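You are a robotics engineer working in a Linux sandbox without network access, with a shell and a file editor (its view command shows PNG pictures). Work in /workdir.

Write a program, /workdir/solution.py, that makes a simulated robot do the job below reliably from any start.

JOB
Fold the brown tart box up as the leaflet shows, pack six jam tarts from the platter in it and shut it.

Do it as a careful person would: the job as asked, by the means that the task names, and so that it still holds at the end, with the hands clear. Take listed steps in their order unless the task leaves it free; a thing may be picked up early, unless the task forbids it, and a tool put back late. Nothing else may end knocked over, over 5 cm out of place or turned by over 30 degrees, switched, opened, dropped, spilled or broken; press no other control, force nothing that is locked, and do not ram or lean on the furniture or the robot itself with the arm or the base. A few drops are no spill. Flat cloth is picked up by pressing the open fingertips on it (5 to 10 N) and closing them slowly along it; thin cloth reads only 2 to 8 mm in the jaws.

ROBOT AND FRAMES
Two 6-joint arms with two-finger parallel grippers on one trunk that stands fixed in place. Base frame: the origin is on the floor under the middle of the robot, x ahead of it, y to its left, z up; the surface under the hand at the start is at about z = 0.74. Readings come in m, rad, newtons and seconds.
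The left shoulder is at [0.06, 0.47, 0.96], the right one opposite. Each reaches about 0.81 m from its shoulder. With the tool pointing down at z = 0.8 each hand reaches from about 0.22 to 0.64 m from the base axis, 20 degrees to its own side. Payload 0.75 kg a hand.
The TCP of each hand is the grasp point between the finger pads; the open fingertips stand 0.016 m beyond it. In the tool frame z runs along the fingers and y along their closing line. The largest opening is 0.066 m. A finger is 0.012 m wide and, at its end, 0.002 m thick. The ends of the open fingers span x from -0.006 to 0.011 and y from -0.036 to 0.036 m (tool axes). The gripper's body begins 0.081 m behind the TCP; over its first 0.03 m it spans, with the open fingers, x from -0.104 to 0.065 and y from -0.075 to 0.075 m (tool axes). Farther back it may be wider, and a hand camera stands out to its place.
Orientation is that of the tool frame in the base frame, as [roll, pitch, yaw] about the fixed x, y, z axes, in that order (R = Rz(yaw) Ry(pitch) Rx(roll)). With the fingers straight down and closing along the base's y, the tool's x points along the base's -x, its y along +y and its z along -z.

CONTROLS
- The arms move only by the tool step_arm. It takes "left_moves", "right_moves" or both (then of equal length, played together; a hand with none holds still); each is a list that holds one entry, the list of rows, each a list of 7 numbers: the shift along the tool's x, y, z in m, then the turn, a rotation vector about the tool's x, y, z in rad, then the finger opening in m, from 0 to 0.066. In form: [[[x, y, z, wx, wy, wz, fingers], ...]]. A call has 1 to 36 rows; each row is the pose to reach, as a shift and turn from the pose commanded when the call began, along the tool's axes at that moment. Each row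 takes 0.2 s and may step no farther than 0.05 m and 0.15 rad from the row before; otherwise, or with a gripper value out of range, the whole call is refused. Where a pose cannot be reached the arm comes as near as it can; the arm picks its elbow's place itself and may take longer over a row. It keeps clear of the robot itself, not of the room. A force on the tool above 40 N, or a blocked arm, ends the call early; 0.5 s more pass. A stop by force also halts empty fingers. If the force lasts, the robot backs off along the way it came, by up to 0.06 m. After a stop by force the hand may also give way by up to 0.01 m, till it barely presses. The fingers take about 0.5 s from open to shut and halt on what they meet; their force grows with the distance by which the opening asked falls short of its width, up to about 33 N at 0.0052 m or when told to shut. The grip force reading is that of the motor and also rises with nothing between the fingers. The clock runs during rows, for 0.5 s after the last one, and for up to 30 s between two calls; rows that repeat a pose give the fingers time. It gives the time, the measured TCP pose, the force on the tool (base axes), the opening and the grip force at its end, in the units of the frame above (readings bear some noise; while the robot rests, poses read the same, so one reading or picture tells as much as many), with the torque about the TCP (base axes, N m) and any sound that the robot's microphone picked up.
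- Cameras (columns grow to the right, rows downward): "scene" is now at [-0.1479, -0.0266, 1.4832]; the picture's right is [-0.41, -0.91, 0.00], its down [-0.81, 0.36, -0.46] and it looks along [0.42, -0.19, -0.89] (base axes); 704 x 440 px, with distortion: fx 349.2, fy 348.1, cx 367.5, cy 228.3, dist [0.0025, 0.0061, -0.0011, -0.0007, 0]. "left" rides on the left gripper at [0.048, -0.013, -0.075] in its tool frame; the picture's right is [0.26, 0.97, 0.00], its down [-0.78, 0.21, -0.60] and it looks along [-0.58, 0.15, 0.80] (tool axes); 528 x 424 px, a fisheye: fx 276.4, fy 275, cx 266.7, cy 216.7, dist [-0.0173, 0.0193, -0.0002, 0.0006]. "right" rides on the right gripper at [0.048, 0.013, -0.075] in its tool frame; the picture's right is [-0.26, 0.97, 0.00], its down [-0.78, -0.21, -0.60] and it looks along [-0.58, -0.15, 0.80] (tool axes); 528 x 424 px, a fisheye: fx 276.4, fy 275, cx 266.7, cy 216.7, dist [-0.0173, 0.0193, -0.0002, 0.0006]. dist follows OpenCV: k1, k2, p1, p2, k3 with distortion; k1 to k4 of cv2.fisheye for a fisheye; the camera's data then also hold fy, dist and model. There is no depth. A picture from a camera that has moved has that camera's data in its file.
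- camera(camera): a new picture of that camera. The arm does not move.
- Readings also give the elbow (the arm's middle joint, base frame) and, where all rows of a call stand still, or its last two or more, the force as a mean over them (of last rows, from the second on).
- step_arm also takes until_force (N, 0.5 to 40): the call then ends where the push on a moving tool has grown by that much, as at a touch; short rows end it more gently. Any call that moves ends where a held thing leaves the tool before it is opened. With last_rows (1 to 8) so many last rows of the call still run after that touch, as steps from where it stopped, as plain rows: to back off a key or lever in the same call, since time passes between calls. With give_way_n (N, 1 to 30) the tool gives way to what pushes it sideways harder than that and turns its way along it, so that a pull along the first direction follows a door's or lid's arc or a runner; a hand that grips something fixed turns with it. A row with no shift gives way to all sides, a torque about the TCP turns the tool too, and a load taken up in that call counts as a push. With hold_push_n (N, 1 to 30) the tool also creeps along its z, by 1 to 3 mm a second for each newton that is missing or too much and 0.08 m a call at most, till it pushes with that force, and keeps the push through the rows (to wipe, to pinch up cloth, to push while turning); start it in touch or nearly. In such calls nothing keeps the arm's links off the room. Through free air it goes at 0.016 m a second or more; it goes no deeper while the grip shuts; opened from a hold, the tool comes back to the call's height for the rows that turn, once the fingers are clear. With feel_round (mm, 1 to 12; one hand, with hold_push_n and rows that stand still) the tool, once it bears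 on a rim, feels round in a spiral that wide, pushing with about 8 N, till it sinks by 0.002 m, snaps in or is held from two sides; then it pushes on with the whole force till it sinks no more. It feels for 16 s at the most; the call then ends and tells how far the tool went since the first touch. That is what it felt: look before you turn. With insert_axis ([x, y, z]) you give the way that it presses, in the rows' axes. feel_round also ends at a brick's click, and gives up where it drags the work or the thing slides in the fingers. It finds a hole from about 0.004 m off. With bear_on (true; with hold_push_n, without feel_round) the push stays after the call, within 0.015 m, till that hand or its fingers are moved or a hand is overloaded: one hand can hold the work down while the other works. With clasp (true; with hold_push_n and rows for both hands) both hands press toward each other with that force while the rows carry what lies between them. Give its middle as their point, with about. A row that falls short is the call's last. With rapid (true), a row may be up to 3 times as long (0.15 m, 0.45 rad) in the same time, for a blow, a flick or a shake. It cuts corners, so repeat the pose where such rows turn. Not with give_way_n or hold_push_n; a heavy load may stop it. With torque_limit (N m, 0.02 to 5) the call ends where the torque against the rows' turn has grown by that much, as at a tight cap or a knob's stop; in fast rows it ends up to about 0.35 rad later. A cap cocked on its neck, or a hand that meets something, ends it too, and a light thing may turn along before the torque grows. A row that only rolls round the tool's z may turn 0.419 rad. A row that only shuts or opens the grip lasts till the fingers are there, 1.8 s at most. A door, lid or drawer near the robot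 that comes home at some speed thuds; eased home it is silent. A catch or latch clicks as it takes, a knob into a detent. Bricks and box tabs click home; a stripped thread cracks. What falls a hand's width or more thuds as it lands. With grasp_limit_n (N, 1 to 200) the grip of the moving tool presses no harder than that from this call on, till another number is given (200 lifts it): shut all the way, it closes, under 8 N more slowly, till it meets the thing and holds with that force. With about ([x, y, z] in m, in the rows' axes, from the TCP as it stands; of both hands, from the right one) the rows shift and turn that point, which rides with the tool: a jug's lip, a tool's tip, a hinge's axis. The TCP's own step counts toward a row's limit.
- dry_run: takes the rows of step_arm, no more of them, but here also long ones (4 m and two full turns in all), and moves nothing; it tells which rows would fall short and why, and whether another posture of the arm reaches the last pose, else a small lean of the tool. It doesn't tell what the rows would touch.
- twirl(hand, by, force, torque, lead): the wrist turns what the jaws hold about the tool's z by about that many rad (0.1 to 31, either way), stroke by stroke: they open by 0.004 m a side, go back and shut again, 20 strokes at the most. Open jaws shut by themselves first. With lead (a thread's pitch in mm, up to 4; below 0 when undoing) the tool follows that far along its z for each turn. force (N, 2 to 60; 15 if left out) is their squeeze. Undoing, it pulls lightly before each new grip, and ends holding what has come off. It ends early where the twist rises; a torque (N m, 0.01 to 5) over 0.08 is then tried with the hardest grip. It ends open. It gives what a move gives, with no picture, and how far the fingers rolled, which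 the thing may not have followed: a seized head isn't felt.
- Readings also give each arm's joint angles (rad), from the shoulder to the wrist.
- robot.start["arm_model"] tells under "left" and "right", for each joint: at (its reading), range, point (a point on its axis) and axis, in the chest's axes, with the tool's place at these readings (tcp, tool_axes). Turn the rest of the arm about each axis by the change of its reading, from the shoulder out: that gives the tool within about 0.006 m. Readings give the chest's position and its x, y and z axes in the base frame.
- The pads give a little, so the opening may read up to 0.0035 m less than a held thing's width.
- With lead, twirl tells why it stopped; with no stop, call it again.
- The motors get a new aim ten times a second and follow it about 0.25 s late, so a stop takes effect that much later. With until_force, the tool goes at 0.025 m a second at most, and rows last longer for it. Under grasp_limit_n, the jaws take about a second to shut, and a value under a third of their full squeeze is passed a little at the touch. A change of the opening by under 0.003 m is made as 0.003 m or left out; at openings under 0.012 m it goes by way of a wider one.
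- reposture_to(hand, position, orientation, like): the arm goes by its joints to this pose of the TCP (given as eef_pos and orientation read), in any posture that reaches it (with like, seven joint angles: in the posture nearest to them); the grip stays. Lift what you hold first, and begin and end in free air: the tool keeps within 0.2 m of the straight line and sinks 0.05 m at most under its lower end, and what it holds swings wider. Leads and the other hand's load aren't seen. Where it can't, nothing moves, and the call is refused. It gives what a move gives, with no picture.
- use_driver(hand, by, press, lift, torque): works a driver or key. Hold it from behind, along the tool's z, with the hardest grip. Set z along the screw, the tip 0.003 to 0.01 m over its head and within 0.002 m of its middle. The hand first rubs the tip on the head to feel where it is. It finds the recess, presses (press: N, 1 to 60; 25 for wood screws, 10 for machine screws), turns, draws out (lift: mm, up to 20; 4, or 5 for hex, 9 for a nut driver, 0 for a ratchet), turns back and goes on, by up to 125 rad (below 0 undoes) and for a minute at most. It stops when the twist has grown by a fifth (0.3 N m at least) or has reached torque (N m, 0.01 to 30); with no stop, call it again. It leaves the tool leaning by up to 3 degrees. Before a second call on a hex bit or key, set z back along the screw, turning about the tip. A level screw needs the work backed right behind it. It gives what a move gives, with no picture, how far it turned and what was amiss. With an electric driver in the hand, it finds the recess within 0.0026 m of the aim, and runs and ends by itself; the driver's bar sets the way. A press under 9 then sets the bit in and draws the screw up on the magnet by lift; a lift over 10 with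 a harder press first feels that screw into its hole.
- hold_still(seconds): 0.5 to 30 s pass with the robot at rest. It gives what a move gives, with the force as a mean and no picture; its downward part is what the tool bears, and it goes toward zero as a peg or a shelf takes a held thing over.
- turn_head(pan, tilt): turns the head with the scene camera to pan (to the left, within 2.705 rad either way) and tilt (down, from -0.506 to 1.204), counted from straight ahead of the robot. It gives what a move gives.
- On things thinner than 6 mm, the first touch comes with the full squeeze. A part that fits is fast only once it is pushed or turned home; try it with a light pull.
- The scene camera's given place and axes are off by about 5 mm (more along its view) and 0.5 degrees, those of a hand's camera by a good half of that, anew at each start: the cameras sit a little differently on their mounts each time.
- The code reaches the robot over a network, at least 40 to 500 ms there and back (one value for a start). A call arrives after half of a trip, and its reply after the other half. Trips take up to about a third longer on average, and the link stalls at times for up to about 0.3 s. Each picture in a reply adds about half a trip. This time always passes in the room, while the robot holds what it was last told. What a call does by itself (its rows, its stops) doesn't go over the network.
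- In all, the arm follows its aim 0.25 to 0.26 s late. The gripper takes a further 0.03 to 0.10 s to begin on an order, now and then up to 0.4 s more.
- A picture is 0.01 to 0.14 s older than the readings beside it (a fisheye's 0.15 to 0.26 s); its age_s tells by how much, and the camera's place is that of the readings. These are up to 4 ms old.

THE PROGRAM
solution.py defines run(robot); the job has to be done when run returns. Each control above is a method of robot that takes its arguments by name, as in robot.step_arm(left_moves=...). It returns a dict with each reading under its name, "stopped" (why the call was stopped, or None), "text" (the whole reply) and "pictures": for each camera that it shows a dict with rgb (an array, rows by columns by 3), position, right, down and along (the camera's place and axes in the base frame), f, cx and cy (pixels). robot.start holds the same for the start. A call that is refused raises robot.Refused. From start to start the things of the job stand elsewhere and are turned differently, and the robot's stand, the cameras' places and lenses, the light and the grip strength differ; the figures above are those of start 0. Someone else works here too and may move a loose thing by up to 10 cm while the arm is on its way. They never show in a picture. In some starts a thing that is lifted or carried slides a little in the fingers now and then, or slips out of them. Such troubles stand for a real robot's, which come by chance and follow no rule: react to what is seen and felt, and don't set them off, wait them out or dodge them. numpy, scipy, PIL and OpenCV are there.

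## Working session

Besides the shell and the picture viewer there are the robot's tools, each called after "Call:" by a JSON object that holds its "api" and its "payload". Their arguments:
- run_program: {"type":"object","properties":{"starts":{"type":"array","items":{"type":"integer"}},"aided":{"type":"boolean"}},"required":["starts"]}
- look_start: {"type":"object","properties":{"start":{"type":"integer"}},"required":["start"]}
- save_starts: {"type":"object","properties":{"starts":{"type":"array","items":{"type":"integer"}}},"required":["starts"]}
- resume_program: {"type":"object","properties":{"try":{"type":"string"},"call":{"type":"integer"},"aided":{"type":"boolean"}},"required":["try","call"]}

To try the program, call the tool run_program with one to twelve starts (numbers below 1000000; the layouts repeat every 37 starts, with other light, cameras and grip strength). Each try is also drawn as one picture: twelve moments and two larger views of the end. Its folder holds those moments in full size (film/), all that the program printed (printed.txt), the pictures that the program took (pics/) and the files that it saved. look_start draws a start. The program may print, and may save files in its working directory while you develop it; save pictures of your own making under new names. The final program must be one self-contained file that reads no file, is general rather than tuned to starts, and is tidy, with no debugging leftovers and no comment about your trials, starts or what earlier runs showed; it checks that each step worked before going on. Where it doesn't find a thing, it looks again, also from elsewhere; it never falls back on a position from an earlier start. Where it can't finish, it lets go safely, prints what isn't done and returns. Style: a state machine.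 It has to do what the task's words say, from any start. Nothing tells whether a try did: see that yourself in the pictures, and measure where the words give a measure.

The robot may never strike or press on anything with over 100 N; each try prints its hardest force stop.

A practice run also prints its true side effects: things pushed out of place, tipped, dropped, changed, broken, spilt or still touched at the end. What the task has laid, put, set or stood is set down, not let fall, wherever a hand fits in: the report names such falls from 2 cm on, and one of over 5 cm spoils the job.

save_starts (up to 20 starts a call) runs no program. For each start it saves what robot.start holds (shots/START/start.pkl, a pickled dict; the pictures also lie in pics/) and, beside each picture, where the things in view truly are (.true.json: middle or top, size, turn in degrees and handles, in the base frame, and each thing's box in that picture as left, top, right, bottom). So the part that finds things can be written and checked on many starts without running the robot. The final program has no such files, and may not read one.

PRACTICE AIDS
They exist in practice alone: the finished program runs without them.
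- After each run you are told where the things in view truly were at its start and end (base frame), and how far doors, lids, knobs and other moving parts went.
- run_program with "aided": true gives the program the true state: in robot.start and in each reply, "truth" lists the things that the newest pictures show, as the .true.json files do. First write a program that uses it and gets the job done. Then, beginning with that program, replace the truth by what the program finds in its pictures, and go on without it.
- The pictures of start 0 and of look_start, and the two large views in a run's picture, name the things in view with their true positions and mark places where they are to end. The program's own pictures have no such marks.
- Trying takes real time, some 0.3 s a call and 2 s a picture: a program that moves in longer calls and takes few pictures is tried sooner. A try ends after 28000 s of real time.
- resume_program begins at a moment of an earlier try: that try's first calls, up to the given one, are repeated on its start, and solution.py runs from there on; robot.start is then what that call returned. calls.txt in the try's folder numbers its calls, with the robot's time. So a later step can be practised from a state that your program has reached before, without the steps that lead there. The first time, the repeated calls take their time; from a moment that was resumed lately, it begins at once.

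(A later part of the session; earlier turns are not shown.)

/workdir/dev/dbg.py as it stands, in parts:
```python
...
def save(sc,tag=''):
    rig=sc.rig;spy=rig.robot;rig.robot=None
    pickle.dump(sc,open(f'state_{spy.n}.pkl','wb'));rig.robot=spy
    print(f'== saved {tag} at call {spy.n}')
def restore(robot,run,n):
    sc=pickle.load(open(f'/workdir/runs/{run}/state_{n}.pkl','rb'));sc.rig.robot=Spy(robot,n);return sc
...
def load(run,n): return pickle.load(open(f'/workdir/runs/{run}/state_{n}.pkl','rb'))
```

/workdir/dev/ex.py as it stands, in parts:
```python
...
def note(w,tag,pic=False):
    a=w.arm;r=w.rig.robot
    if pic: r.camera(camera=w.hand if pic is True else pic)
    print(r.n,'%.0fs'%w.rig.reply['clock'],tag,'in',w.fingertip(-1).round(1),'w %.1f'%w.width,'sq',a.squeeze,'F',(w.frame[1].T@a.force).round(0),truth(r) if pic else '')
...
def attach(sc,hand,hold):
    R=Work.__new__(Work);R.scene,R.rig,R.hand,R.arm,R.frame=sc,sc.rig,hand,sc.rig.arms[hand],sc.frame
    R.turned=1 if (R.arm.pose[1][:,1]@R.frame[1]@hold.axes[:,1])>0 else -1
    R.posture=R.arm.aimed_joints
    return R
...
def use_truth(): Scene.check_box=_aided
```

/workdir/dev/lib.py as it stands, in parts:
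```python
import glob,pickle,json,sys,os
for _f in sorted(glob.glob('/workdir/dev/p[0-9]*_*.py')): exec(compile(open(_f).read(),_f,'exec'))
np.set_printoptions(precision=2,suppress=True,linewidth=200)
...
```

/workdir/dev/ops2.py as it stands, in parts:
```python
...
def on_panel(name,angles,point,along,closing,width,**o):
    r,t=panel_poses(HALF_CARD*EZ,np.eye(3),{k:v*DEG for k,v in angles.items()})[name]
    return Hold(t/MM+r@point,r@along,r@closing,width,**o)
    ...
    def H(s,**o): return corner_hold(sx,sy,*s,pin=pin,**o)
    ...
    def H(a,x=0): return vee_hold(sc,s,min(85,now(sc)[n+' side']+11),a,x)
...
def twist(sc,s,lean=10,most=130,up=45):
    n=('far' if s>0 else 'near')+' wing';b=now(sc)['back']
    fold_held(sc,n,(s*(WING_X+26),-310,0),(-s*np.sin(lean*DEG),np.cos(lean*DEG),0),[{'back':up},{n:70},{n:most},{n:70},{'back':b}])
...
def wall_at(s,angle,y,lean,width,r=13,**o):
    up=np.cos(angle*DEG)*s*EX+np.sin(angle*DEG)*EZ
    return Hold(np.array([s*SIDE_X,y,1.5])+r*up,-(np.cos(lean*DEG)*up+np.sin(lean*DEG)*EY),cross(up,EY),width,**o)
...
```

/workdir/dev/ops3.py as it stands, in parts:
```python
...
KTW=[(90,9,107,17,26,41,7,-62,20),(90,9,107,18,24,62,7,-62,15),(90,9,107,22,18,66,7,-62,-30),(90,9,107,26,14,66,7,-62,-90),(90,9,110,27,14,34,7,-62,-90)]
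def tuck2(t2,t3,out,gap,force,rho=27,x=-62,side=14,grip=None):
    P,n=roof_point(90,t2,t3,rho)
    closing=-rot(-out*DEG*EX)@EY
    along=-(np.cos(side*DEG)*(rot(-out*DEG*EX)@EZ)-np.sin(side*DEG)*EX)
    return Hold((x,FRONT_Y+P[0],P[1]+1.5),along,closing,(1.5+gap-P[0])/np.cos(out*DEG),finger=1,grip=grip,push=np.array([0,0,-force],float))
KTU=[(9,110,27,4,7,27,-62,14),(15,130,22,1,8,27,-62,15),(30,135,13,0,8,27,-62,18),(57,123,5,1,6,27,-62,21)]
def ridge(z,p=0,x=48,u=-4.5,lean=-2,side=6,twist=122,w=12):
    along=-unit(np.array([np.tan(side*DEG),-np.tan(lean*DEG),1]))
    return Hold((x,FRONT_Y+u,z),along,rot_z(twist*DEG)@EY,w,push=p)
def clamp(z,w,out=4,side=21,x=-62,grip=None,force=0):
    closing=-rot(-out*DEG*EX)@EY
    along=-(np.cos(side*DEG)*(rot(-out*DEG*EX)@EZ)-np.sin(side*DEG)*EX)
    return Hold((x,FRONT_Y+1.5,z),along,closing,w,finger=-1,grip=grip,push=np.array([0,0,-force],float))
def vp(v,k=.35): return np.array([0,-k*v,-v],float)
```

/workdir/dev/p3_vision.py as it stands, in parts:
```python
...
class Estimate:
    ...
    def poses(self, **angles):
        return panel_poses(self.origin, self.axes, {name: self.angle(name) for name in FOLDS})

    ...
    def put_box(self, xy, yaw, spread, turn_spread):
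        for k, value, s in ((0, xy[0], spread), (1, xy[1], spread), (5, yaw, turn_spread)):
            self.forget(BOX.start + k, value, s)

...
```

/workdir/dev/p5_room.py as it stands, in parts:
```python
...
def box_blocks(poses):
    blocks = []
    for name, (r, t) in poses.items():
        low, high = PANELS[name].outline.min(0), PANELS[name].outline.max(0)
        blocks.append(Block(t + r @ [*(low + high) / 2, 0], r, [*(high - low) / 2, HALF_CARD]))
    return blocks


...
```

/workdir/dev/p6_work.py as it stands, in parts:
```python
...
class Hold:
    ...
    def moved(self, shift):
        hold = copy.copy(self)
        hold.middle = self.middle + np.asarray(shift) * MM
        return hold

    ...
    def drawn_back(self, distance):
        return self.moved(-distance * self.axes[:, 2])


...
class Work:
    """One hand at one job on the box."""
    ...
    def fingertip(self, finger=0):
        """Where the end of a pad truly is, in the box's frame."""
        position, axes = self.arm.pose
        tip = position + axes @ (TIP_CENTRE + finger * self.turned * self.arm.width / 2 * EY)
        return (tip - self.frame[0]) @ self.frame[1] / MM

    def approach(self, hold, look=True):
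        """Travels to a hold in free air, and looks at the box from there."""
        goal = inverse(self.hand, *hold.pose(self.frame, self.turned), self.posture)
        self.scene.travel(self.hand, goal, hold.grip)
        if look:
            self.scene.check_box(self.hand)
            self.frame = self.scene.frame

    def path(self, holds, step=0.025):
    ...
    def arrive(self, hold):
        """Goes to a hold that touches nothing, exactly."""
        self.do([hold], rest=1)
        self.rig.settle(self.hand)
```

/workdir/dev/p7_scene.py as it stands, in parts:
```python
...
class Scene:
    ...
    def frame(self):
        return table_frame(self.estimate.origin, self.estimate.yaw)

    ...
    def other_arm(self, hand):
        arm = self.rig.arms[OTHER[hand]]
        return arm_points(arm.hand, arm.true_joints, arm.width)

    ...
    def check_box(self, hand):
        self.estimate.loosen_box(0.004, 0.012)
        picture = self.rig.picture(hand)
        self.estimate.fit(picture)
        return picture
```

Call:
{"api": "resume_program", "payload": {"try": "112_start3", "call": 316, "aided": true}}

```text
start 3: the program ran to its end; ended at 517 s after 24 calls; force stops 0; side effects: tart box front is still touched; tart box roll is still touched; tart box inner is still touched; tart box right side is still touched; picture: runs/113_start3/film.png
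truly, at the start (base frame, m): brown tart box middle [0.439, -0.214, 0.742], turned 173.0 degrees; jam tart middle [0.573, 0.11, 0.761], turned 18.0 degrees; brown tart box inside top [0.438, -0.215, 0.743], turned 173.0 degrees; jam tart middle [0.577, 0.196, 0.761], turned 42.0 degrees; jam tart middle [0.566, 0.018, 0.761], turned 32.0 degrees; jam tart middle [0.491, 0.204, 0.761], turned 78.0 degrees; jam tart middle [0.486, 0.11, 0.761], turned 1.0 degrees; jam tart middle [0.483, 0.027, 0.761], turned 43.0 degrees; brown tart box front wall middle [0.454, -0.091, 0.742], turned to -0.1 degrees (shut 90.0, open 0.0); brown tart box right front ear middle [0.338, -0.074, 0.742], turned to 0.0 degrees (shut 90.0, open 0.0); brown tart box wall top middle [0.458, -0.067, 0.742], turned to -0.0 degrees (shut 90.0, open 0.0); brown tart box right side middle [0.321, -0.198, 0.742], turned to 0.0 degrees (shut 90.0, open 0.0); brown tart box inner wall middle [0.461, -0.042, 0.742], turned to -0.0 degrees (shut 90.0, open 0.0); brown tart box left front ear middle [0.572, -0.104, 0.742], turned to 0.0 degrees (shut 90.0, open 0.0); brown tart box left side middle [0.556, -0.229, 0.742], turned to 0.0 degrees (shut 90.0, open 0.0); platter middle [0.529, 0.111, 0.745], turned -3.0 degrees
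truly, at the end (base frame, m): brown tart box middle [0.402, -0.202, 0.741], turned 166.0 degrees; jam tart middle [0.574, 0.114, 0.761], turned 17.0 degrees; brown tart box inside top [0.402, -0.204, 0.743], turned 166.0 degrees; jam tart middle [0.579, 0.2, 0.761], turned 41.0 degrees; jam tart middle [0.565, 0.023, 0.761], turned 31.0 degrees; jam tart middle [0.493, 0.209, 0.761], turned 77.0 degrees; jam tart middle [0.487, 0.116, 0.761], turned 1.0 degrees; jam tart middle [0.483, 0.033, 0.761], turned 43.0 degrees; brown tart box right front ear middle [0.357, -0.09, 0.764], turned to 89.6 degrees (shut 90.0, open 0.0); brown tart box wall top middle [0.426, -0.106, 0.787], turned to 54.3 degrees (shut 90.0, open 0.0); brown tart box inner wall middle [0.424, -0.112, 0.768], turned to 116.1 degrees (shut 90.0, open 0.0); brown tart box front wall middle [0.426, -0.104, 0.763], turned to 89.8 degrees (shut 90.0, open 0.0); brown tart box right side middle [0.307, -0.179, 0.763], turned to 87.4 degrees (shut 90.0, open 0.0); brown tart box left side middle [0.497, -0.225, 0.763], turned to 87.4 degrees (shut 90.0, open 0.0); brown tart box right back ear middle [0.308, -0.281, 0.764], turned to 89.9 degrees (shut 90.0, open 0.0); brown tart box left back ear middle [0.45, -0.316, 0.764], turned to 88.1 degrees (shut 90.0, open 0.0)
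truly, parts that move: brown tart box front wall turns from 90 (shut) to 0 (open) degrees: -0.1 at the start, -0.1 to 90.6 on the way, 89.8 at the end; brown tart box right front ear turns from 90 (shut) to 0 (open) degrees: 0 at the start, 0 to 90.6 on the way, 89.6 at the end; brown tart box wall top turns from 90 (shut) to 0 (open) degrees: -0 at the start, -0 to 54.3 on the way, 54.3 at the end; brown tart box right side turns from 90 (shut) to 0 (open) degrees: 0 at the start, 0 to 87.5 on the way, 87.4 at the end; brown tart box inner wall turns from 90 (shut) to 0 (open) degrees: -0 at the start, -0 to 127.1 on the way, 116.1 at the end; brown tart box left front ear turns from 90 (shut) to 0 (open) degrees: 0 at the start, 0 to 0 on the way, 0 at the end; brown tart box left side turns from 90 (shut) to 0 (open) degrees: 0 at the start, 0 to 90.7 on the way, 87.4 at the end; brown tart box left back ear turns from 90 (shut) to 0 (open) degrees: 88.2 at the start, 88.1 to 88.2 on the way, 88.1 at the end
.6  97.9  21. ] w 20.5 sq 1.9 F [-4.  6.  9.] near front ear=89.6 top=34.5 inner=121.7 front=90.0 near side=86.4 far side=86.5 near back ear=89.9 far back ear=88.1 box=[0.408, -0.204] -9.0 tilt 0
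== saved  at call 320
322 500s press 6 [48.4 96.4 52. ] in [53.4 99.5 51.4] w 11.8 sq 0.1 F [-2. -0.  8.] top=34.6 inner=121.6 front=90.0 near side=86.4 far side=86.5 near back ear=89.9 far back ear=88.1 back=25.0 box=[0.408, -0.204] -9.0 tilt 0
324 501s press 12 [48.4 96.3 52.1] in [53.4 99.4 51.4] w 11.8 sq 0.0 F [0. 4. 9.] near front ear=89.6 top=34.9 inner=121.5 front=90.0 near side=86.5 far side=86.5 near back ear=89.9 far back ear=88.1 box=[0.408, -0.204] -9.0 tilt 0
326 503s press 17 [48.5 95.7 51.9] in [53.5 98.9 51.3] w 12.0 sq 0.6 F [2. 7. 9.] top=35.7 inner=121.0 front=90.6 near side=86.5 far side=86.5 near back ear=89.9 far back ear=88.1 back=25.0 box=[0.408, -0.204] -9.0 tilt 0
328 504s press 22 [48.5 95.6 51.9] in [53.5 98.8 51.3] w 12.0 sq 0.0 F [-0.  6. 10.] top=36.8 inner=120.1 front=90.6 near side=86.5 far side=86.6 near back ear=89.9 far back ear=88.1 back=25.0 box=[0.408, -0.204] -9.0 tilt 0
330 506s press 26 [48.5 95.2 51.7] in [53.6 98.4 51.1] w 12.0 sq 0.4 F [-2.  6. 13.] near front ear=90.6 top=39.0 inner=118.2 front=90.6 near side=86.5 far side=86.6 near back ear=89.9 far back ear=88.1 box=[0.408, -0.204] -9.0 tilt 0
== saved  at call 330
332 508s eased in [53.6 98.4 51.2] w 11.8 sq 0.1 F [-4. -2.  5.] top=39.6 inner=117.7 front=90.6 near side=86.6 far side=86.6 near back ear=89.9 far back ear=88.1 back=25.0 box=[0.408, -0.204] -9.0 tilt 0
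334 510s firm in [-60.9 101.1  20. ] w 11.2 sq 28.1 F [ 5. -9.  1.] near front ear=89.9 top=49.7 inner=123.2 front=90.6 near side=87.1 far side=87.3 far back ear=88.1 near back ear=89.9 box=[0.404, -0.204] -11.0 tilt 2
== saved  at call 334
336 513s firm in [-59.3 103.7  18.9] w 12.0 sq 33.1 F [ 4. -7.  2.] top=49.8 inner=123.2 front=90.6 near side=87.1 far side=87.2 far back ear=88.1 near back ear=89.9 back=25.7 box=[0.402, -0.203] -13.0 tilt 2
== saved  at call 336
338 515s hard in [55.1 95.2 50.4] w 11.0 sq 0.0 F [-3. -1. 16.] top=54.2 inner=122.2 front=90.6 near side=87.3 far side=87.4 far back ear=88.1 near back ear=89.9 back=25.7 box=[0.402, -0.203] -14.0 tilt 3
340 517s open in [-58.2 104.5  19. ] w 14.0 sq 4.5 F [-5. 10.  7.] near front ear=89.6 top=54.3 inner=116.1 front=89.8 near side=87.4 far side=87.4 near back ear=89.9 far back ear=88.1 box=[0.402, -0.202] -14.0 tilt 0
== saved  at call 340
```

```bash
cd /workdir/dev; sed -i 's/def clamp(z,w,out=4,side=21,x=-62/def clamp(z,w,out=4,side=21,x=-46/' ops3.py
cat > /workdir/solution.py <<'E'
import sys;sys.path.insert(0,'/workdir/dev')
from ops3 import *
def short(w,tag,cam):
    r=w.rig.robot;r.camera(camera=cam);T=r.truth;b=T['brown tart box']
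    print(r.n,tag,w.fingertip().round(1),'w %.1f'%w.width,'sq',w.arm.squeeze,'F',(w.frame[1].T@w.arm.force).round(0),[T[k]['now'] for k in ('front wall','wall top','inner wall','right side')],b['centre'][:2],b['yaw']-180,b['tilt'])
def run(robot):
    sc=restore(robot,'112_start3',316);r=sc.rig.robot;e=sc.estimate;use_truth()
    e.put_box(np.array([.407,-.203])+GAUGE,-8*DEG,.002,.01)
    w=attach(sc,'left',tuck2(*KTU[-1]));t=attach(sc,'right',ridge(58))
    t.arrive(ridge(57));t.do([ridge(51,20)]*2,rest=1)
    w.do([clamp(z,21,x=x) for z,x in ((24,-56),(22,-50),(18,-46),(14,-46),(10,-46))],rest=2);short(w,'deep','left');save(sc)
    for v,u,z in ((24,-5.5,50),(32,-6.5,49),(40,-7,48),(47,-7.5,47)):
        t.do([ridge(z,vp(v,.25),u=u)]*2,rest=1);tip=t.fingertip();short(t,'press %d'%v,'left')
        if tip[2]<40: return
    save(sc)
    t.do([ridge(47.5,vp(10,.25),u=-7)]*2,rest=1);short(t,'eased','left')
    w.do([clamp(10,a) for a in (18,15,12)]+[clamp(10,9.8,grip=0)]*4,rest=1);short(w,'firm','left');save(sc)
    w.do([clamp(10,13)]*3+[clamp(10,9.8,grip=0)]*4,rest=1);short(w,'firm','left');save(sc)
    t.do([ridge(47,vp(42,.1),u=-7)]*2,rest=1);short(t,'hard','left')
    w.do([clamp(10,14)]*3,rest=1);short(w,'open','left');save(sc)
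E
cat >> ops3.py <<'E'
def short(w,tag,cam,keys=('front wall','wall top','inner wall','right side')):
    r=w.rig.robot;r.camera(camera=cam);T=r.truth;b=T['brown tart box']
    print(r.n,tag,w.fingertip().round(1),'w %.1f'%w.width,'sq',w.arm.squeeze,'F',(w.frame[1].T@w.arm.force).round(0),[T[k]['now'] if k in r.fresh else '-' for k in keys],b['centre'][:2],b['yaw']-180,b['tilt'])
E
cat > /tmp/t.py <<'E'
import sys;sys.path.insert(0,'/workdir/dev')
from ops3 import *
sc=load('112_start3',316)
why('left',[clamp(24,21),clamp(10,9.8)],sc.frame,[SHOULDER_PLATE],sc.other_arm('left'))
E
python /tmp/t.py | head -1
```

```text
left 1 reach 0.596 q4 1.11..1.18 margin [1.88 0.03 0.25 2.73 1.01 1.08] gaps [21.06] other 6
```

Call:
{"api": "resume_program", "payload": {"try": "112_start3", "call": 316, "aided": true}}

```text
start 3: the program ran to its end; ended at 518 s after 23 calls; force stops 0; side effects: tart box front is still touched; tart box inner is still touched; picture: runs/114_start3/film.png
truly, at the start (base frame, m): brown tart box middle [0.439, -0.214, 0.742], turned 173.0 degrees; jam tart middle [0.573, 0.11, 0.761], turned 18.0 degrees; brown tart box inside top [0.438, -0.215, 0.743], turned 173.0 degrees; jam tart middle [0.577, 0.196, 0.761], turned 42.0 degrees; jam tart middle [0.566, 0.018, 0.761], turned 32.0 degrees; jam tart middle [0.491, 0.204, 0.761], turned 78.0 degrees; jam tart middle [0.486, 0.11, 0.761], turned 1.0 degrees; jam tart middle [0.483, 0.027, 0.761], turned 43.0 degrees; brown tart box front wall middle [0.454, -0.091, 0.742], turned to -0.1 degrees (shut 90.0, open 0.0); brown tart box right front ear middle [0.338, -0.074, 0.742], turned to 0.0 degrees (shut 90.0, open 0.0); brown tart box wall top middle [0.458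, -0.067, 0.742], turned to -0.0 degrees (shut 90.0, open 0.0); brown tart box right side middle [0.321, -0.198, 0.742], turned to 0.0 degrees (shut 90.0, open 0.0); brown tart box inner wall middle [0.461, -0.042, 0.742], turned to -0.0 degrees (shut 90.0, open 0.0); brown tart box left front ear middle [0.572, -0.104, 0.742], turned to 0.0 degrees (shut 90.0, open 0.0); brown tart box left side middle [0.556, -0.229, 0.742], turned to 0.0 degrees (shut 90.0, open 0.0); platter middle [0.529, 0.111, 0.745], turned -3.0 degrees
truly, at the end (base frame, m): brown tart box middle [0.417, -0.2, 0.742], turned 172.0 degrees; jam tart middle [0.574, 0.114, 0.761], turned 17.0 degrees; brown tart box inside top [0.417, -0.202, 0.743], turned 172.0 degrees; jam tart middle [0.579, 0.2, 0.761], turned 41.0 degrees; jam tart middle [0.565, 0.023, 0.761], turned 31.0 degrees; jam tart middle [0.493, 0.209, 0.761], turned 77.0 degrees; jam tart middle [0.487, 0.116, 0.761], turned 1.0 degrees; jam tart middle [0.483, 0.033, 0.761], turned 43.0 degrees; brown tart box inner wall middle [0.429, -0.108, 0.768], turned to 120.9 degrees (shut 90.0, open 0.0); brown tart box wall top middle [0.43, -0.102, 0.787], turned to 50.6 degrees (shut 90.0, open 0.0); brown tart box front wall middle [0.431, -0.099, 0.763], turned to 90.4 degrees (shut 90.0, open 0.0); brown tart box left side middle [0.514, -0.213, 0.763], turned to 87.3 degrees (shut 90.0, open 0.0); brown tart box right side middle [0.32, -0.187, 0.763], turned to 87.3 degrees (shut 90.0, open 0.0); brown tart box left back ear middle [0.477, -0.308, 0.764], turned to 88.1 degrees (shut 90.0, open 0.0); brown tart box right back ear middle [0.332, -0.288, 0.764], turned to 89.9 degrees (shut 90.0, open 0.0); brown tart box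 back wall middle [0.401, -0.32, 0.751], turned to 25.3 degrees (shut 90.0, open 0.0)
truly, parts that move: brown tart box front wall turns from 90 (shut) to 0 (open) degrees: -0.1 at the start, -0.1 to 90.7 on the way, 90.4 at the end; brown tart box right front ear turns from 90 (shut) to 0 (open) degrees: 0 at the start, 0 to 89.6 on the way, 89.6 at the end; brown tart box wall top turns from 90 (shut) to 0 (open) degrees: -0 at the start, -0 to 58.5 on the way, 50.6 at the end; brown tart box right side turns from 90 (shut) to 0 (open) degrees: 0 at the start, 0 to 87.5 on the way, 87.3 at the end; brown tart box inner wall turns from 90 (shut) to 0 (open) degrees: -0 at the start, -0 to 121.9 on the way, 120.9 at the end; brown tart box left front ear turns from 90 (shut) to 0 (open) degrees: 0 at the start, 0 to 0 on the way, 0 at the end; brown tart box left side turns from 90 (shut) to 0 (open) degrees: 0 at the start, 0 to 87.5 on the way, 87.3 at the end; brown tart box right back ear turns from 90 (shut) to 0 (open) degrees: 89.9 at the start, 89.9 to 89.9 on the way, 89.9 at the end
321 deep [-55.5  82.4  17.2] w 20.5 sq 3.1 F [-7.  7.  6.] [89.9, 39.7, 120.0, 86.7] [0.413, -0.206] -6.0 0
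== saved  at call 321
323 press 24 [51.1 94.6 51.6] w 12.0 sq 1.5 F [ 2.  7. 11.] [90.6, 40.6, 120.0, 86.8] [0.413, -0.206] -6.0 0
325 press 32 [51.1 94.3 51.5] w 12.0 sq 0.7 F [ 1.  7. 14.] [90.6, 42.8, 118.9, 86.9] [0.413, -0.206] -6.0 0
327 press 40 [51.1 93.3 51.3] w 12.3 sq 1.2 F [ 1.  8. 19.] [90.7, 47.2, 115.6, 87.0] [0.413, -0.206] -6.0 0
329 press 47 [51.2 93.  50.9] w 12.0 sq 0.0 F [ 1. 10. 23.] [90.7, 54.6, 110.3, 87.3] [0.413, -0.206] -6.0 0
== saved  at call 329
331 eased [51.6 92.6 50.9] w 11.8 sq 0.1 F [-2.  1.  5.] [90.2, 52.9, 111.4, 87.3] [0.413, -0.206] -6.0 0
333 firm [-48.3  95.1  13.4] w 8.3 sq 21.8 F [ 4. -8. -1.] [90.6, 58.5, 120.8, 87.5] [0.415, -0.202] -7.0 3
== saved  at call 333
335 firm [-48.   97.8  12.7] w 8.0 sq 31.1 F [ 3. -6. -1.] [90.7, 57.4, 121.8, 87.5] [0.416, -0.199] -7.0 3
== saved  at call 335
337 hard [47.  79.4 20.2] w 11.8 sq 0.0 F [-0.  0.  1.] [90.6, 57.8, 121.4, 87.5] [0.416, -0.198] -7.0 3
339 open [-46.3  94.9  13.1] w 13.5 sq 3.4 F [-3.  5.  2.] [90.4, 50.6, 120.9, 87.3] [0.417, -0.2] -8.0 0
== saved  at call 339
```

```bash
cd /workdir/dev; cat > /workdir/solution.py <<'E'
import sys;sys.path.insert(0,'/workdir/dev')
from ops3 import *
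def run(robot):
    sc=restore(robot,'111_start3',317);r=sc.rig.robot;e=sc.estimate;use_truth()
    w=attach(sc,'left',tuck2(*KTU[-1]));t=attach(sc,'right',ridge(58))
    def L(a,z=24,**o): return clamp(z,a,x=-62,**o)
    w.do([L(15)]*3,rest=1);short(w,'15','left')
    w.do([L(22)]*3,rest=1);short(w,'22','left');save(sc)
    for v in (44,48,52,56):
        t.do([ridge(47,vp(v,.08),u=-5)]*2,rest=1);tip=t.fingertip();short(t,'press %d'%v,'left')
        if tip[2]<40: return
        if tip[2]<46.5: break
    save(sc)
    t.do([ridge(47,vp(20,.08),u=-5),ridge(50),ridge(56)],rest=1);short(t,'lifted','left')
    w.do([L(22,22),L(22,20),L(18,19),L(14,18)]+[L(9.8,18,grip=0)]*4,rest=1);short(w,'firm','left');save(sc)
    w.do([L(20,18)]*4,rest=1);short(w,'open','left');save(sc)
    for v in (20,35,48):
        t.do([ridge(46,v,u=-5)]*2,rest=1);tip=t.fingertip();short(t,'press %d'%v,'left')
    save(sc)
E
```

```text
(no output)
```

Call:
{"api": "resume_program", "payload": {"try": "111_start3", "call": 317, "aided": true}}

```text
start 3: the program ran to its end; ended at 518 s after 24 calls; force stops 0; side effects: tart box front is still touched; tart box roll is still touched; tart box right side is still touched; picture: runs/115_start3/film.png
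truly, at the start (base frame, m): brown tart box middle [0.439, -0.214, 0.742], turned 173.0 degrees; jam tart middle [0.573, 0.11, 0.761], turned 18.0 degrees; brown tart box inside top [0.438, -0.215, 0.743], turned 173.0 degrees; jam tart middle [0.577, 0.196, 0.761], turned 42.0 degrees; jam tart middle [0.566, 0.018, 0.761], turned 32.0 degrees; jam tart middle [0.491, 0.204, 0.761], turned 78.0 degrees; jam tart middle [0.486, 0.11, 0.761], turned 1.0 degrees; jam tart middle [0.483, 0.027, 0.761], turned 43.0 degrees; brown tart box front wall middle [0.454, -0.091, 0.742], turned to -0.1 degrees (shut 90.0, open 0.0); brown tart box right front ear middle [0.338, -0.074, 0.742], turned to 0.0 degrees (shut 90.0, open 0.0); brown tart box wall top middle [0.458, -0.067, 0.742], turned to -0.0 degrees (shut 90.0, open 0.0); brown tart box right side middle [0.321, -0.198, 0.742], turned to 0.0 degrees (shut 90.0, open 0.0); brown tart box inner wall middle [0.461, -0.042, 0.742], turned to -0.0 degrees (shut 90.0, open 0.0); brown tart box left front ear middle [0.572, -0.104, 0.742], turned to 0.0 degrees (shut 90.0, open 0.0); brown tart box left side middle [0.556, -0.229, 0.742], turned to 0.0 degrees (shut 90.0, open 0.0); platter middle [0.529, 0.111, 0.745], turned -3.0 degrees
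truly, at the end (base frame, m): brown tart box middle [0.41, -0.205, 0.742], turned 173.0 degrees; jam tart middle [0.574, 0.114, 0.761], turned 17.0 degrees; brown tart box inside top [0.41, -0.206, 0.743], turned 173.0 degrees; jam tart middle [0.579, 0.2, 0.761], turned 41.0 degrees; jam tart middle [0.565, 0.023, 0.761], turned 31.0 degrees; jam tart middle [0.493, 0.209, 0.761], turned 77.0 degrees; jam tart middle [0.487, 0.116, 0.761], turned 1.0 degrees; jam tart middle [0.483, 0.033, 0.761], turned 43.0 degrees; brown tart box wall top middle [0.423, -0.106, 0.785], turned to 81.0 degrees (shut 90.0, open 0.0); brown tart box inner wall middle [0.422, -0.117, 0.766], turned to 79.2 degrees (shut 90.0, open 0.0); brown tart box front wall middle [0.423, -0.103, 0.763], turned to 88.1 degrees (shut 90.0, open 0.0); brown tart box right side middle [0.314, -0.192, 0.763], turned to 88.2 degrees (shut 90.0, open 0.0); brown tart box left side middle [0.507, -0.217, 0.763], turned to 88.2 degrees (shut 90.0, open 0.0); brown tart box left back ear middle [0.47, -0.312, 0.764], turned to 88.1 degrees (shut 90.0, open 0.0); brown tart box right back ear middle [0.325, -0.293, 0.764], turned to 89.9 degrees (shut 90.0, open 0.0); brown tart box back wall middle [0.395, -0.325, 0.751], turned to 25.4 degrees (shut 90.0, open 0.0)
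truly, parts that move: brown tart box front wall turns from 90 (shut) to 0 (open) degrees: -0.1 at the start, -0.1 to 90.7 on the way, 88.1 at the end; brown tart box right front ear turns from 90 (shut) to 0 (open) degrees: 0 at the start, 0 to 90 on the way, 89.4 at the end; brown tart box wall top turns from 90 (shut) to 0 (open) degrees: -0 at the start, -0 to 90.6 on the way, 81 at the end; brown tart box right side turns from 90 (shut) to 0 (open) degrees: 0 at the start, 0 to 89.1 on the way, 88.2 at the end; brown tart box inner wall turns from 90 (shut) to 0 (open) degrees: -0 at the start, -0 to 122.5 on the way, 79.2 at the end; brown tart box left front ear turns from 90 (shut) to 0 (open) degrees: 0 at the start, 0 to 0 on the way, 0 at the end; brown tart box left side turns from 90 (shut) to 0 (open) degrees: 0 at the start, 0 to 90.8 on the way, 88.2 at the end; brown tart box left back ear turns from 90 (shut) to 0 (open) degrees: 88.1 at the start, 88.1 to 88.1 on the way, 88.1 at the end
319 15 [-69.2  90.2  27.3] w 14.5 sq 1.9 F [-5.  4.  3.] [90.6, 69.3, 97.3, 88.1] [0.409, -0.207] -6.0 0
321 22 [-65.4  89.7  25.7] w 22.5 sq 0.4 F [-4.  7.  2.] [90.5, 73.7, 84.4, 88.4] [0.409, -0.207] -6.0 0
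== saved  at call 321
323 press 44 [49.4 95.8 47.7] w 11.0 sq 0.1 F [-6. -3. 28.] [90.3, 85.2, 75.5, 88.9] [0.409, -0.207] -6.0 0
325 press 48 [49.4 96.  47.6] w 11.0 sq 0.0 F [-6. -1. 31.] [89.9, 86.8, 73.6, 89.0] [0.409, -0.207] -6.0 0
327 press 52 [49.3 96.1 47.5] w 11.0 sq 0.0 F [-7. -3. 32.] [89.7, 88.2, 72.0, 89.0] [0.409, -0.207] -6.0 0
329 press 56 [49.3 96.3 47.3] w 11.0 sq 0.1 F [-3.  1. 34.] [89.2, 90.6, 69.2, 89.1] [0.409, -0.207] -6.0 0
== saved  at call 329
331 lifted [48.8 96.9 56.4] w 11.8 sq 0.1 F [ 0.  1. -2.] [87.8, 72.1, 84.4, 87.7] [0.409, -0.207] -6.0 0
333 firm [-63.8  94.2  24.4] w 9.0 sq 32.7 F [ 3. -8.  0.] [89.8, 69.8, 108.4, 88.0] [0.41, -0.207] -7.0 0
== saved  at call 333
335 open [-62.6  92.3  21.6] w 19.8 sq 0.3 F [-3.  7.  3.] [88.3, 64.4, 95.6, 87.2] [0.41, -0.205] -7.0 0
== saved  at call 335
337 press 20 [49.3 97.2 49.9] w 11.5 sq 0.1 F [-1. -2. 10.] [88.2, 66.2, 93.6, 87.2] [0.41, -0.205] -7.0 0
339 press 35 [49.6 96.8 49.2] w 11.2 sq 0.0 F [-2. -1. 21.] [88.1, 74.7, 85.5, 87.7] [0.41, -0.205] -7.0 0
341 press 48 [49.4 96.8 48.7] w 11.0 sq 0.0 F [-1. -3. 27.] [88.1, 80.4, 79.8, 88.2] [0.41, -0.205] -7.0 0
== saved  at call 341
```

```bash
cd /workdir/dev; cat > /tmp/t.py <<'E'
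import sys;sys.path.insert(0,'/workdir/dev')
from ops3 import *
sc=load('115_start3',329)
print(sc.frame[0],sc.estimate.yaw/DEG)
for x,out,side in ((-44,2,24),(-44,0,27),(-44,0,30),(-48,2,25)):
  why('left',[clamp(9.5,30,out,side,x),clamp(9.5,9.8,out,side,x)],sc.frame,[SHOULDER_PLATE,box_blocks(sc.estimate.poses())[NAMES.index('near side')]],sc.other_arm('left'))
E
python /tmp/t.py | awk 'NR==1||NR%2==0'
```

```text
[ 0.41 -0.2   0.74] -7.0
left 1 reach 0.604 q4 1.14..1.24 margin [ 1.86 -0.1   0.06  2.67  0.95  1.06] gaps [18.7  16.63] other 10
left -1 reach 0.607 q4 1.17..1.32 margin [ 1.87 -0.17 -0.1   2.68  0.87  1.89] gaps [73.97 25.67] other -8
left 1 reach 0.605 q4 1.16..1.28 margin [ 1.84 -0.14 -0.01  2.6   0.91  1.08] gaps [13.89 12.14] other 16
left -1 reach 0.609 q4 1.19..1.33 margin [ 1.85 -0.18 -0.1   2.61  0.86  1.86] gaps [70.76 20.77] other -8
left 1 reach 0.601 q4 1.11..1.19 margin [ 1.83 -0.07  0.15  2.53  1.    1.15] gaps [9.94 8.52] other 21
left -1 reach 0.604 q4 1.13..1.24 margin [ 1.84 -0.11  0.05  2.54  0.95  1.8 ] gaps [81.05 17.75] other -7
left 1 reach 0.600 q4 1.11..1.19 margin [ 1.85 -0.05  0.17  2.64  1.    1.1 ] gaps [13.19 14.44] other 15
left -1 reach 0.604 q4 1.14..1.24 margin [ 1.86 -0.09  0.06  2.65  0.95  1.85] gaps [85.29 22.34] other -10
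```

```bash
cd /workdir/dev; cat > /workdir/solution.py <<'E'
import sys;sys.path.insert(0,'/workdir/dev')
from ops3 import *
def run(robot):
    sc=restore(robot,'115_start3',329);r=sc.rig.robot;e=sc.estimate;use_truth()
    w=attach(sc,'left',tuck2(*KTU[-1]));t=attach(sc,'right',ridge(58))
    def L(a,z=9,u=0,**o): return clamp(z,a,7,23,-50,**o).moved((0,u,0))
    w.do([clamp(24,38,x=-62).moved((0,6,0)),L(38,22,6),L(38,9,6)],rest=2);short(w,'deep','left')
    w.do([L(32,9,3),L(26)],rest=1);short(w,'26','left');save(sc)
    t.do([ridge(47,vp(20,.08),u=-5),ridge(50),ridge(55)],rest=1);short(t,'lifted','left')
    w.do([L(22),L(18),L(14)]+[L(9.8,grip=0)]*4,rest=1);short(w,'firm','left');save(sc)
    for v in (25,42):
        t.do([ridge(47,vp(v,.05),u=-5)]*2,rest=1);short(t,'press %d'%v,'left')
    w.do([L(14)]*3,rest=1);short(w,'open','left');save(sc)
    t.do([ridge(46,vp(52,.05),u=-5)]*2,rest=1);short(t,'press','left')
    w.do([L(30,9,6)]*3+[L(30,9,6).drawn_back(70)],rest=1)
    t.do([ridge(47,vp(20,.08),u=-5),ridge(50),ridge(100)],rest=1);short(t,'lifted','left')
    save(sc)
E
cat > /tmp/t.py <<'E'
import sys;sys.path.insert(0,'/workdir/dev')
from ops3 import *
sc=load('115_start3',329)
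for x,out,side in ((-50,7,23),):
  why('left',[clamp(9,38,out,side,x),clamp(9,9.8,out,side,x)],sc.frame,[SHOULDER_PLATE,box_blocks(sc.estimate.poses())[NAMES.index('near side')]],sc.other_arm('left'))
E
python /tmp/t.py | head -1
```

```text
left 1 reach 0.591 q4 0.96..1.04 margin [1.87 0.04 0.34 2.7  1.15 1.12] gaps [14.9  14.73] other 12
```

Call:
{"api": "resume_program", "payload": {"try": "115_start3", "call": 329, "aided": true}}

```text
start 3: the program ran to its end; ended at 526 s after 19 calls; force stops 0; side effects: none; picture: runs/116_start3/film.png
truly, at the start (base frame, m): brown tart box middle [0.439, -0.214, 0.742], turned 173.0 degrees; jam tart middle [0.573, 0.11, 0.761], turned 18.0 degrees; brown tart box inside top [0.438, -0.215, 0.743], turned 173.0 degrees; jam tart middle [0.577, 0.196, 0.761], turned 42.0 degrees; jam tart middle [0.566, 0.018, 0.761], turned 32.0 degrees; jam tart middle [0.491, 0.204, 0.761], turned 78.0 degrees; jam tart middle [0.486, 0.11, 0.761], turned 1.0 degrees; jam tart middle [0.483, 0.027, 0.761], turned 43.0 degrees; brown tart box front wall middle [0.454, -0.091, 0.742], turned to -0.1 degrees (shut 90.0, open 0.0); brown tart box right front ear middle [0.338, -0.074, 0.742], turned to 0.0 degrees (shut 90.0, open 0.0); brown tart box wall top middle [0.458, -0.067, 0.742], turned to -0.0 degrees (shut 90.0, open 0.0); brown tart box right side middle [0.321, -0.198, 0.742], turned to 0.0 degrees (shut 90.0, open 0.0); brown tart box inner wall middle [0.461, -0.042, 0.742], turned to -0.0 degrees (shut 90.0, open 0.0); brown tart box left front ear middle [0.572, -0.104, 0.742], turned to 0.0 degrees (shut 90.0, open 0.0); brown tart box left side middle [0.556, -0.229, 0.742], turned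 to 0.0 degrees (shut 90.0, open 0.0); platter middle [0.529, 0.111, 0.745], turned -3.0 degrees
truly, at the end (base frame, m): brown tart box middle [0.409, -0.2, 0.741], turned 175.0 degrees; jam tart middle [0.574, 0.114, 0.761], turned 17.0 degrees; brown tart box inside top [0.409, -0.201, 0.743], turned 175.0 degrees; jam tart middle [0.579, 0.2, 0.761], turned 41.0 degrees; jam tart middle [0.565, 0.023, 0.761], turned 31.0 degrees; jam tart middle [0.493, 0.209, 0.761], turned 77.0 degrees; jam tart middle [0.487, 0.116, 0.761], turned 1.0 degrees; jam tart middle [0.483, 0.033, 0.761], turned 43.0 degrees; brown tart box wall top middle [0.418, -0.102, 0.786], turned to 72.9 degrees (shut 90.0, open 0.0); brown tart box inner wall middle [0.418, -0.105, 0.765], turned to 105.7 degrees (shut 90.0, open 0.0); brown tart box front wall middle [0.418, -0.098, 0.763], turned to 89.6 degrees (shut 90.0, open 0.0); brown tart box right side middle [0.313, -0.191, 0.763], turned to 88.3 degrees (shut 90.0, open 0.0); brown tart box left side middle [0.506, -0.208, 0.763], turned to 88.3 degrees (shut 90.0, open 0.0); brown tart box left back ear middle [0.473, -0.305, 0.764], turned to 88.1 degrees (shut 90.0, open 0.0); brown tart box right back ear middle [0.328, -0.291, 0.764], turned to 89.9 degrees (shut 90.0, open 0.0); brown tart box back wall middle [0.399, -0.321, 0.75], turned to 24.5 degrees (shut 90.0, open 0.0)
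truly, parts that move: brown tart box front wall turns from 90 (shut) to 0 (open) degrees: -0.1 at the start, -0.1 to 90.6 on the way, 89.6 at the end; brown tart box right front ear turns from 90 (shut) to 0 (open) degrees: 0 at the start, 0 to 0 on the way, 0 at the end; brown tart box wall top turns from 90 (shut) to 0 (open) degrees: -0 at the start, -0 to 93.1 on the way, 72.9 at the end; brown tart box right side turns from 90 (shut) to 0 (open) degrees: 0 at the start, 0 to 89.4 on the way, 88.3 at the end; brown tart box inner wall turns from 90 (shut) to 0 (open) degrees: -0 at the start, -0 to 119.9 on the way, 105.7 at the end; brown tart box left front ear turns from 90 (shut) to 0 (open) degrees: 0 at the start, 0 to 0 on the way, 0 at the end; brown tart box left side turns from 90 (shut) to 0 (open) degrees: 0 at the start, 0 to 89.4 on the way, 88.3 at the end; brown tart box left back ear turns from 90 (shut) to 0 (open) degrees: 88.1 at the start, 88.1 to 88.1 on the way, 88.1 at the end
331 deep [-47.3  88.9  13.5] w 38.5 sq 0.1 F [ 1. -2.  0.] [89.1, 91.8, 67.5, 89.3] [0.409, -0.207] -6.0 0
333 26 [-48.4  89.   12.2] w 26.5 sq 0.1 F [ 1. -1. -0.] [88.8, 93.1, 66.0, 89.4] [0.409, -0.206] -7.0 0
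== saved  at call 333
335 lifted [51.3 98.7 59.7] w 11.8 sq 0.0 F [ 5.  4. -1.] [88.0, 74.1, 84.8, 87.8] [0.409, -0.206] -7.0 0
337 firm [-50.5  98.2  11.2] w 8.5 sq 28.4 F [ 2. -4. -0.] [89.8, 73.1, 107.1, 88.2] [0.407, -0.202] -7.0 4
== saved  at call 337
339 press 25 [43.2 85.8 23.5] w 11.8 sq 0.0 F [0. 0. 1.] [89.8, 73.7, 106.6, 88.3] [0.407, -0.202] -7.0 5
341 press 42 [41.6 78.6  9.3] w 11.8 sq 0.1 F [ 0. -0.  2.] [89.8, 73.9, 106.4, 88.3] [0.408, -0.201] -6.0 5
343 open [-50.   97.6   9.1] w 14.5 sq 0.8 F [-3.  6.  1.] [89.6, 72.9, 105.7, 88.3] [0.409, -0.199] -5.0 0
== saved  at call 343
345 press [40.3 76.7  4.6] w 11.5 sq 0.1 F [1. 2. 9.] [89.6, 72.9, 105.7, 88.3] [0.409, -0.2] -5.0 0
348 lifted [ 50.4  95.1 100.3] w 11.8 sq 0.0 F [ 0.  0. -2.] [89.6, 72.9, 105.7, 88.3] [0.409, -0.2] -5.0 0
== saved  at call 348
```

```bash
cd /workdir/dev
cat >> ops3.py <<'E'
def left_side(sc,y=62,lean=26,push=30,squeeze=15):
    op=wall_at(-1,90,y,lean,26,r=20);H=lambda p: wall_at(-1,90,y,lean,3,r=20,grip=0,push=p)
    L=Work(sc,'left',[op.drawn_back(70),op])
    L.approach(op.drawn_back(70),look=False);L.arrive(op);L.do([H(0)]*5,squeeze);L.do([H(push)]*2,squeeze,rest=1);note(L,'held')
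    return L,H,op
def left_go(L,H,op): L.do([H(12),H(0)]+[op]*3+[op.drawn_back(70)],rest=1)
E
cat > /workdir/solution.py <<'E'
import sys;sys.path.insert(0,'/workdir/dev')
from ops3 import *
def run(robot):
    sc=restore(robot,'116_start3',348);r=sc.rig.robot;e=sc.estimate;use_truth()
    sc.check_box('right')
    t=Work(sc,'right',[ridge(100),ridge(45)]);t.arrive(ridge(55,u=-5))
    for v in (15,25,35,48):
        t.do([ridge(46,vp(v,.05),u=-5)]*2,rest=1);short(t,'press %d'%v,'left')
    t.do([ridge(47,20,u=-5),ridge(50),ridge(110)],rest=1);short(t,'lifted','left');save(sc)
    held=left_side(sc);save(sc)
    twist(sc,1);save(sc)
E
cat > /tmp/t.py <<'E'
import sys;sys.path.insert(0,'/workdir/dev')
from ops3 import *
sc=load('116_start3',348)
op=wall_at(-1,90,62,26,26,r=20)
why('left',[op.drawn_back(70),op],sc.frame,[SHOULDER_PLATE])
for s in (1,-1):
  n=('far' if s>0 else 'near')+' wing'
  G=lambda b,a: on_panel(n,{'back':b,n:a},np.array((s*(WING_X+26),-310,0.)),np.array((-s*np.sin(10*DEG),np.cos(10*DEG),0)),EZ,20)
  why('right',[G(25,0).drawn_back(50),G(25,0),G(45,0),G(45,45),G(45,90),G(45,130),G(25,70)],sc.frame,[SHOULDER_PLATE,TABLE])
E
python /tmp/t.py
```

```text
left 1 reach 0.569 q4 0.86..0.89 margin [1.98 0.18 0.6  2.7  1.3  0.71] gaps [62.43] 
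left 1 reach 0.569 q4 -0.89..-0.86 margin [1.98 0.18 0.6  0.25 0.94 2.22] gaps [62.43] 
left -1 reach 0.575 q4 0.89..0.91 margin [1.97 0.16 0.53 2.71 1.28 2.24] gaps [62.38] 
left -1 reach 0.575 q4 -0.91..-0.89 margin [1.97 0.16 0.53 0.24 0.92 0.68] gaps [62.38] 
right 1 reach 0.528 q4 1.09..1.80 margin [2.5  0.31 0.92 2.15 0.39 0.28] gaps [149.09  57.22] 
right 1 reach 0.528 q4 -1.80..-1.09 margin [2.5  0.31 0.92 0.54 0.03 0.37] gaps [149.09  57.22] 
right -1 reach 0.521 q4 1.10..1.79 margin [2.49 0.34 0.97 2.16 0.4  0.38] gaps [152.23  57.32] 
right -1 reach 0.521 q4 -1.79..-1.10 margin [2.49 0.34 0.97 0.54 0.04 0.27] gaps [152.23  57.32] 
right 1 reach 0.288 q4 1.11..1.41 margin [1.97 0.82 0.44 2.16 0.78 1.37] gaps [-4.3  57.32] 
right 1 reach 0.288 q4 -1.41..-1.11 margin [ 1.97  0.82  0.44  0.54  0.42 -1.77] gaps [-4.3  57.32] 
right -1 reach 0.293 q4 1.11..1.40 margin [ 1.94  0.82  0.41  2.17  0.79 -1.79] gaps [-3.78 57.22] 
right -1 reach 0.293 q4 -1.40..-1.11 margin [1.94 0.82 0.41 0.55 0.43 1.35] gaps [-3.78 57.22] 
```

Call:
{"api": "resume_program", "payload": {"try": "116_start3", "call": 348, "aided": true}}

```text
start 3: the program ran to its end; ended at 580 s after 42 calls; force stops 0; side effects: tart box right side is still touched; picture: runs/117_start3/film.png
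truly, at the start (base frame, m): brown tart box middle [0.439, -0.214, 0.742], turned 173.0 degrees; jam tart middle [0.573, 0.11, 0.761], turned 18.0 degrees; brown tart box inside top [0.438, -0.215, 0.743], turned 173.0 degrees; jam tart middle [0.577, 0.196, 0.761], turned 42.0 degrees; jam tart middle [0.566, 0.018, 0.761], turned 32.0 degrees; jam tart middle [0.491, 0.204, 0.761], turned 78.0 degrees; jam tart middle [0.486, 0.11, 0.761], turned 1.0 degrees; jam tart middle [0.483, 0.027, 0.761], turned 43.0 degrees; brown tart box front wall middle [0.454, -0.091, 0.742], turned to -0.1 degrees (shut 90.0, open 0.0); brown tart box right front ear middle [0.338, -0.074, 0.742], turned to 0.0 degrees (shut 90.0, open 0.0); brown tart box wall top middle [0.458, -0.067, 0.742], turned to -0.0 degrees (shut 90.0, open 0.0); brown tart box right side middle [0.321, -0.198, 0.742], turned to 0.0 degrees (shut 90.0, open 0.0); brown tart box inner wall middle [0.461, -0.042, 0.742], turned to -0.0 degrees (shut 90.0, open 0.0); brown tart box left front ear middle [0.572, -0.104, 0.742], turned to 0.0 degrees (shut 90.0, open 0.0); brown tart box left side middle [0.556, -0.229, 0.742], turned to 0.0 degrees (shut 90.0, open 0.0); platter middle [0.529, 0.111, 0.745], turned -3.0 degrees
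truly, at the end (base frame, m): brown tart box middle [0.406, -0.199, 0.742], turned 175.0 degrees; jam tart middle [0.574, 0.114, 0.761], turned 17.0 degrees; brown tart box inside top [0.406, -0.201, 0.743], turned 175.0 degrees; jam tart middle [0.579, 0.2, 0.761], turned 41.0 degrees; jam tart middle [0.565, 0.023, 0.761], turned 31.0 degrees; jam tart middle [0.493, 0.209, 0.761], turned 77.0 degrees; jam tart middle [0.487, 0.116, 0.761], turned 1.0 degrees; jam tart middle [0.483, 0.033, 0.761], turned 43.0 degrees; brown tart box right side middle [0.309, -0.191, 0.763], turned to 89.2 degrees (shut 90.0, open 0.0); brown tart box inner wall middle [0.413, -0.105, 0.763], turned to 88.3 degrees (shut 90.0, open 0.0); brown tart box wall top middle [0.414, -0.101, 0.785], turned to 90.8 degrees (shut 90.0, open 0.0); brown tart box front wall middle [0.414, -0.097, 0.763], turned to 89.3 degrees (shut 90.0, open 0.0); brown tart box lid flap middle [0.378, -0.535, 0.835], turned to -2.9 degrees (shut 90.0, open 0.0); brown tart box left lid wing middle [0.486, -0.434, 0.81], turned to 65.5 degrees (shut 90.0, open 0.0); brown tart box right back ear middle [0.326, -0.291, 0.763], turned to 89.9 degrees (shut 90.0, open 0.0); brown tart box lid middle [0.387, -0.429, 0.794], turned to -3.3 degrees (shut 90.0, open 0.0)
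truly, parts that move: brown tart box front wall turns from 90 (shut) to 0 (open) degrees: -0.1 at the start, -0.1 to 89.8 on the way, 89.3 at the end; brown tart box right front ear turns from 90 (shut) to 0 (open) degrees: 0 at the start, 0 to 89.5 on the way, 89.5 at the end; brown tart box wall top turns from 90 (shut) to 0 (open) degrees: -0 at the start, -0 to 93.1 on the way, 90.8 at the end; brown tart box right side turns from 90 (shut) to 0 (open) degrees: 0 at the start, 0 to 89.4 on the way, 89.2 at the end; brown tart box inner wall turns from 90 (shut) to 0 (open) degrees: -0 at the start, -0 to 107.3 on the way, 88.3 at the end; brown tart box left front ear turns from 90 (shut) to 0 (open) degrees: 0 at the start, 0 to 0 on the way, 0 at the end; brown tart box left side turns from 90 (shut) to 0 (open) degrees: 0 at the start, 0 to 89.4 on the way, 89.4 at the end; brown tart box left back ear turns from 90 (shut) to 0 (open) degrees: 88.1 at the start, 88.1 to 88.1 on the way, 88.1 at the end
0 top=72.9 inner=105.7 front=89.6 near side=88.3 far side=88.3 far back ear=88.1 near back ear=89.9 back=24.5 box=[0.409, -0.2] -5.0 tilt 0
   ! 353 step_arm ['heard: click, click']
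354 press 15 [47.8 94.5 48.4] w 11.2 sq 0.0 F [-3. -2. 14.] [89.5, 81.7, 97.3, 88.7] [0.409, -0.2] -5.0 0
356 press 25 [47.9 94.7 48.2] w 11.0 sq 0.1 F [-2. -1. 22.] [89.4, 82.5, 96.5, 88.7] [0.409, -0.2] -5.0 0
358 press 35 [48.1 94.6 47.8] w 11.0 sq 0.0 F [-1.  0. 27.] [89.5, 87.2, 93.4, 88.9] [0.409, -0.2] -5.0 0
360 press 48 [48.2 94.4 47. ] w 10.7 sq 0.0 F [-1.  0. 35.] [89.6, 91.8, 88.8, 89.3] [0.409, -0.2] -5.0 0
362 lifted [ 50.2  96.1 111.6] w 11.8 sq 0.1 F [ 2.  0. -2.] [89.3, 90.8, 88.2, 89.4] [0.409, -0.2] -5.0 0
== saved  at call 362
366 548s held in [-94.5  61.6  21.4] w 2.0 sq 17.7 F [ 0. -1. 16.] 
== saved  at call 366
   aided 369 near side=89.3 inner=88.2 top=90.8 front=89.3 near back ear=89.9 lid=-2.3 box=[0.406, -0.199] -4.0 tilt 0
375 561s open in [ 119.3 -299.9   71.8] w 27.8 sq 0.0 F [-1. -0. -2.] near side=89.3 inner=88.2 top=90.8 front=89.3 lid=-2.3 near back ear=89.9 box=[0.406, -0.199] -4.0 tilt 0
377 563s grip in [ 119.3 -294.9   84. ] w 1.8 sq 32.5 F [ 2. -1. -0.] near side=89.3 inner=88.2 top=90.8 front=89.3 lid=-2.1 near back ear=89.9 box=[0.406, -0.199] -4.0 tilt 0
379 565s {'back': 45} in [ 118.1 -255.8  145.2] w 1.8 sq 33.0 F [ 5. -2. -1.] near side=89.3 far wing=-0.6 inner=88.2 top=90.8 front=89.3 lid=-0.4 near back ear=89.9 box=[0.406, -0.199] -5.0 tilt 0
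381 569s {'far wing': 70} in [ 102.7 -240.2  163.9] w 2.0 sq 33.1 F [ 5. -2.  1.] near side=89.3 far wing=66.9 inner=88.2 top=90.8 front=89.3 lid=0.6 near back ear=89.9 box=[0.406, -0.199] -4.0 tilt 1
383 572s {'far wing': 130} in [  77.  -243.8  161. ] w 2.0 sq 32.8 F [ 4. -3.  1.] near front ear=89.5 near side=89.3 flap=-15.7 far wing=126.5 inner=88.2 top=90.8 front=89.3 lid=1.0 box=[0.406, -0.199] -5.0 tilt 1
385 575s {'far wing': 70} in [ 102.3 -242.9  161.5] w 1.8 sq 33.3 F [-3. -1.  0.] near side=89.3 far wing=68.5 inner=88.2 top=90.8 front=89.3 flap=-2.9 near back ear=89.9 box=[0.406, -0.199] -4.0 tilt 1
387 577s {'back': np.float64(24.5)} in [ 101.1 -288.8  104.5] w 1.8 sq 33.2 F [-2. -0.  1.] near side=89.2 far wing=68.9 inner=88.3 top=90.8 front=89.3 flap=-2.9 lid=-3.3 near back ear=89.9 box=[0.406, -0.199] -5.0 tilt 1
   aided 390 near side=89.2 inner=88.3 top=90.8 front=89.3 flap=-2.9 far wing=65.5 near back ear=89.9 lid=-3.3 box=[0.406, -0.199] -5.0 tilt 0
== saved  at call 390
```

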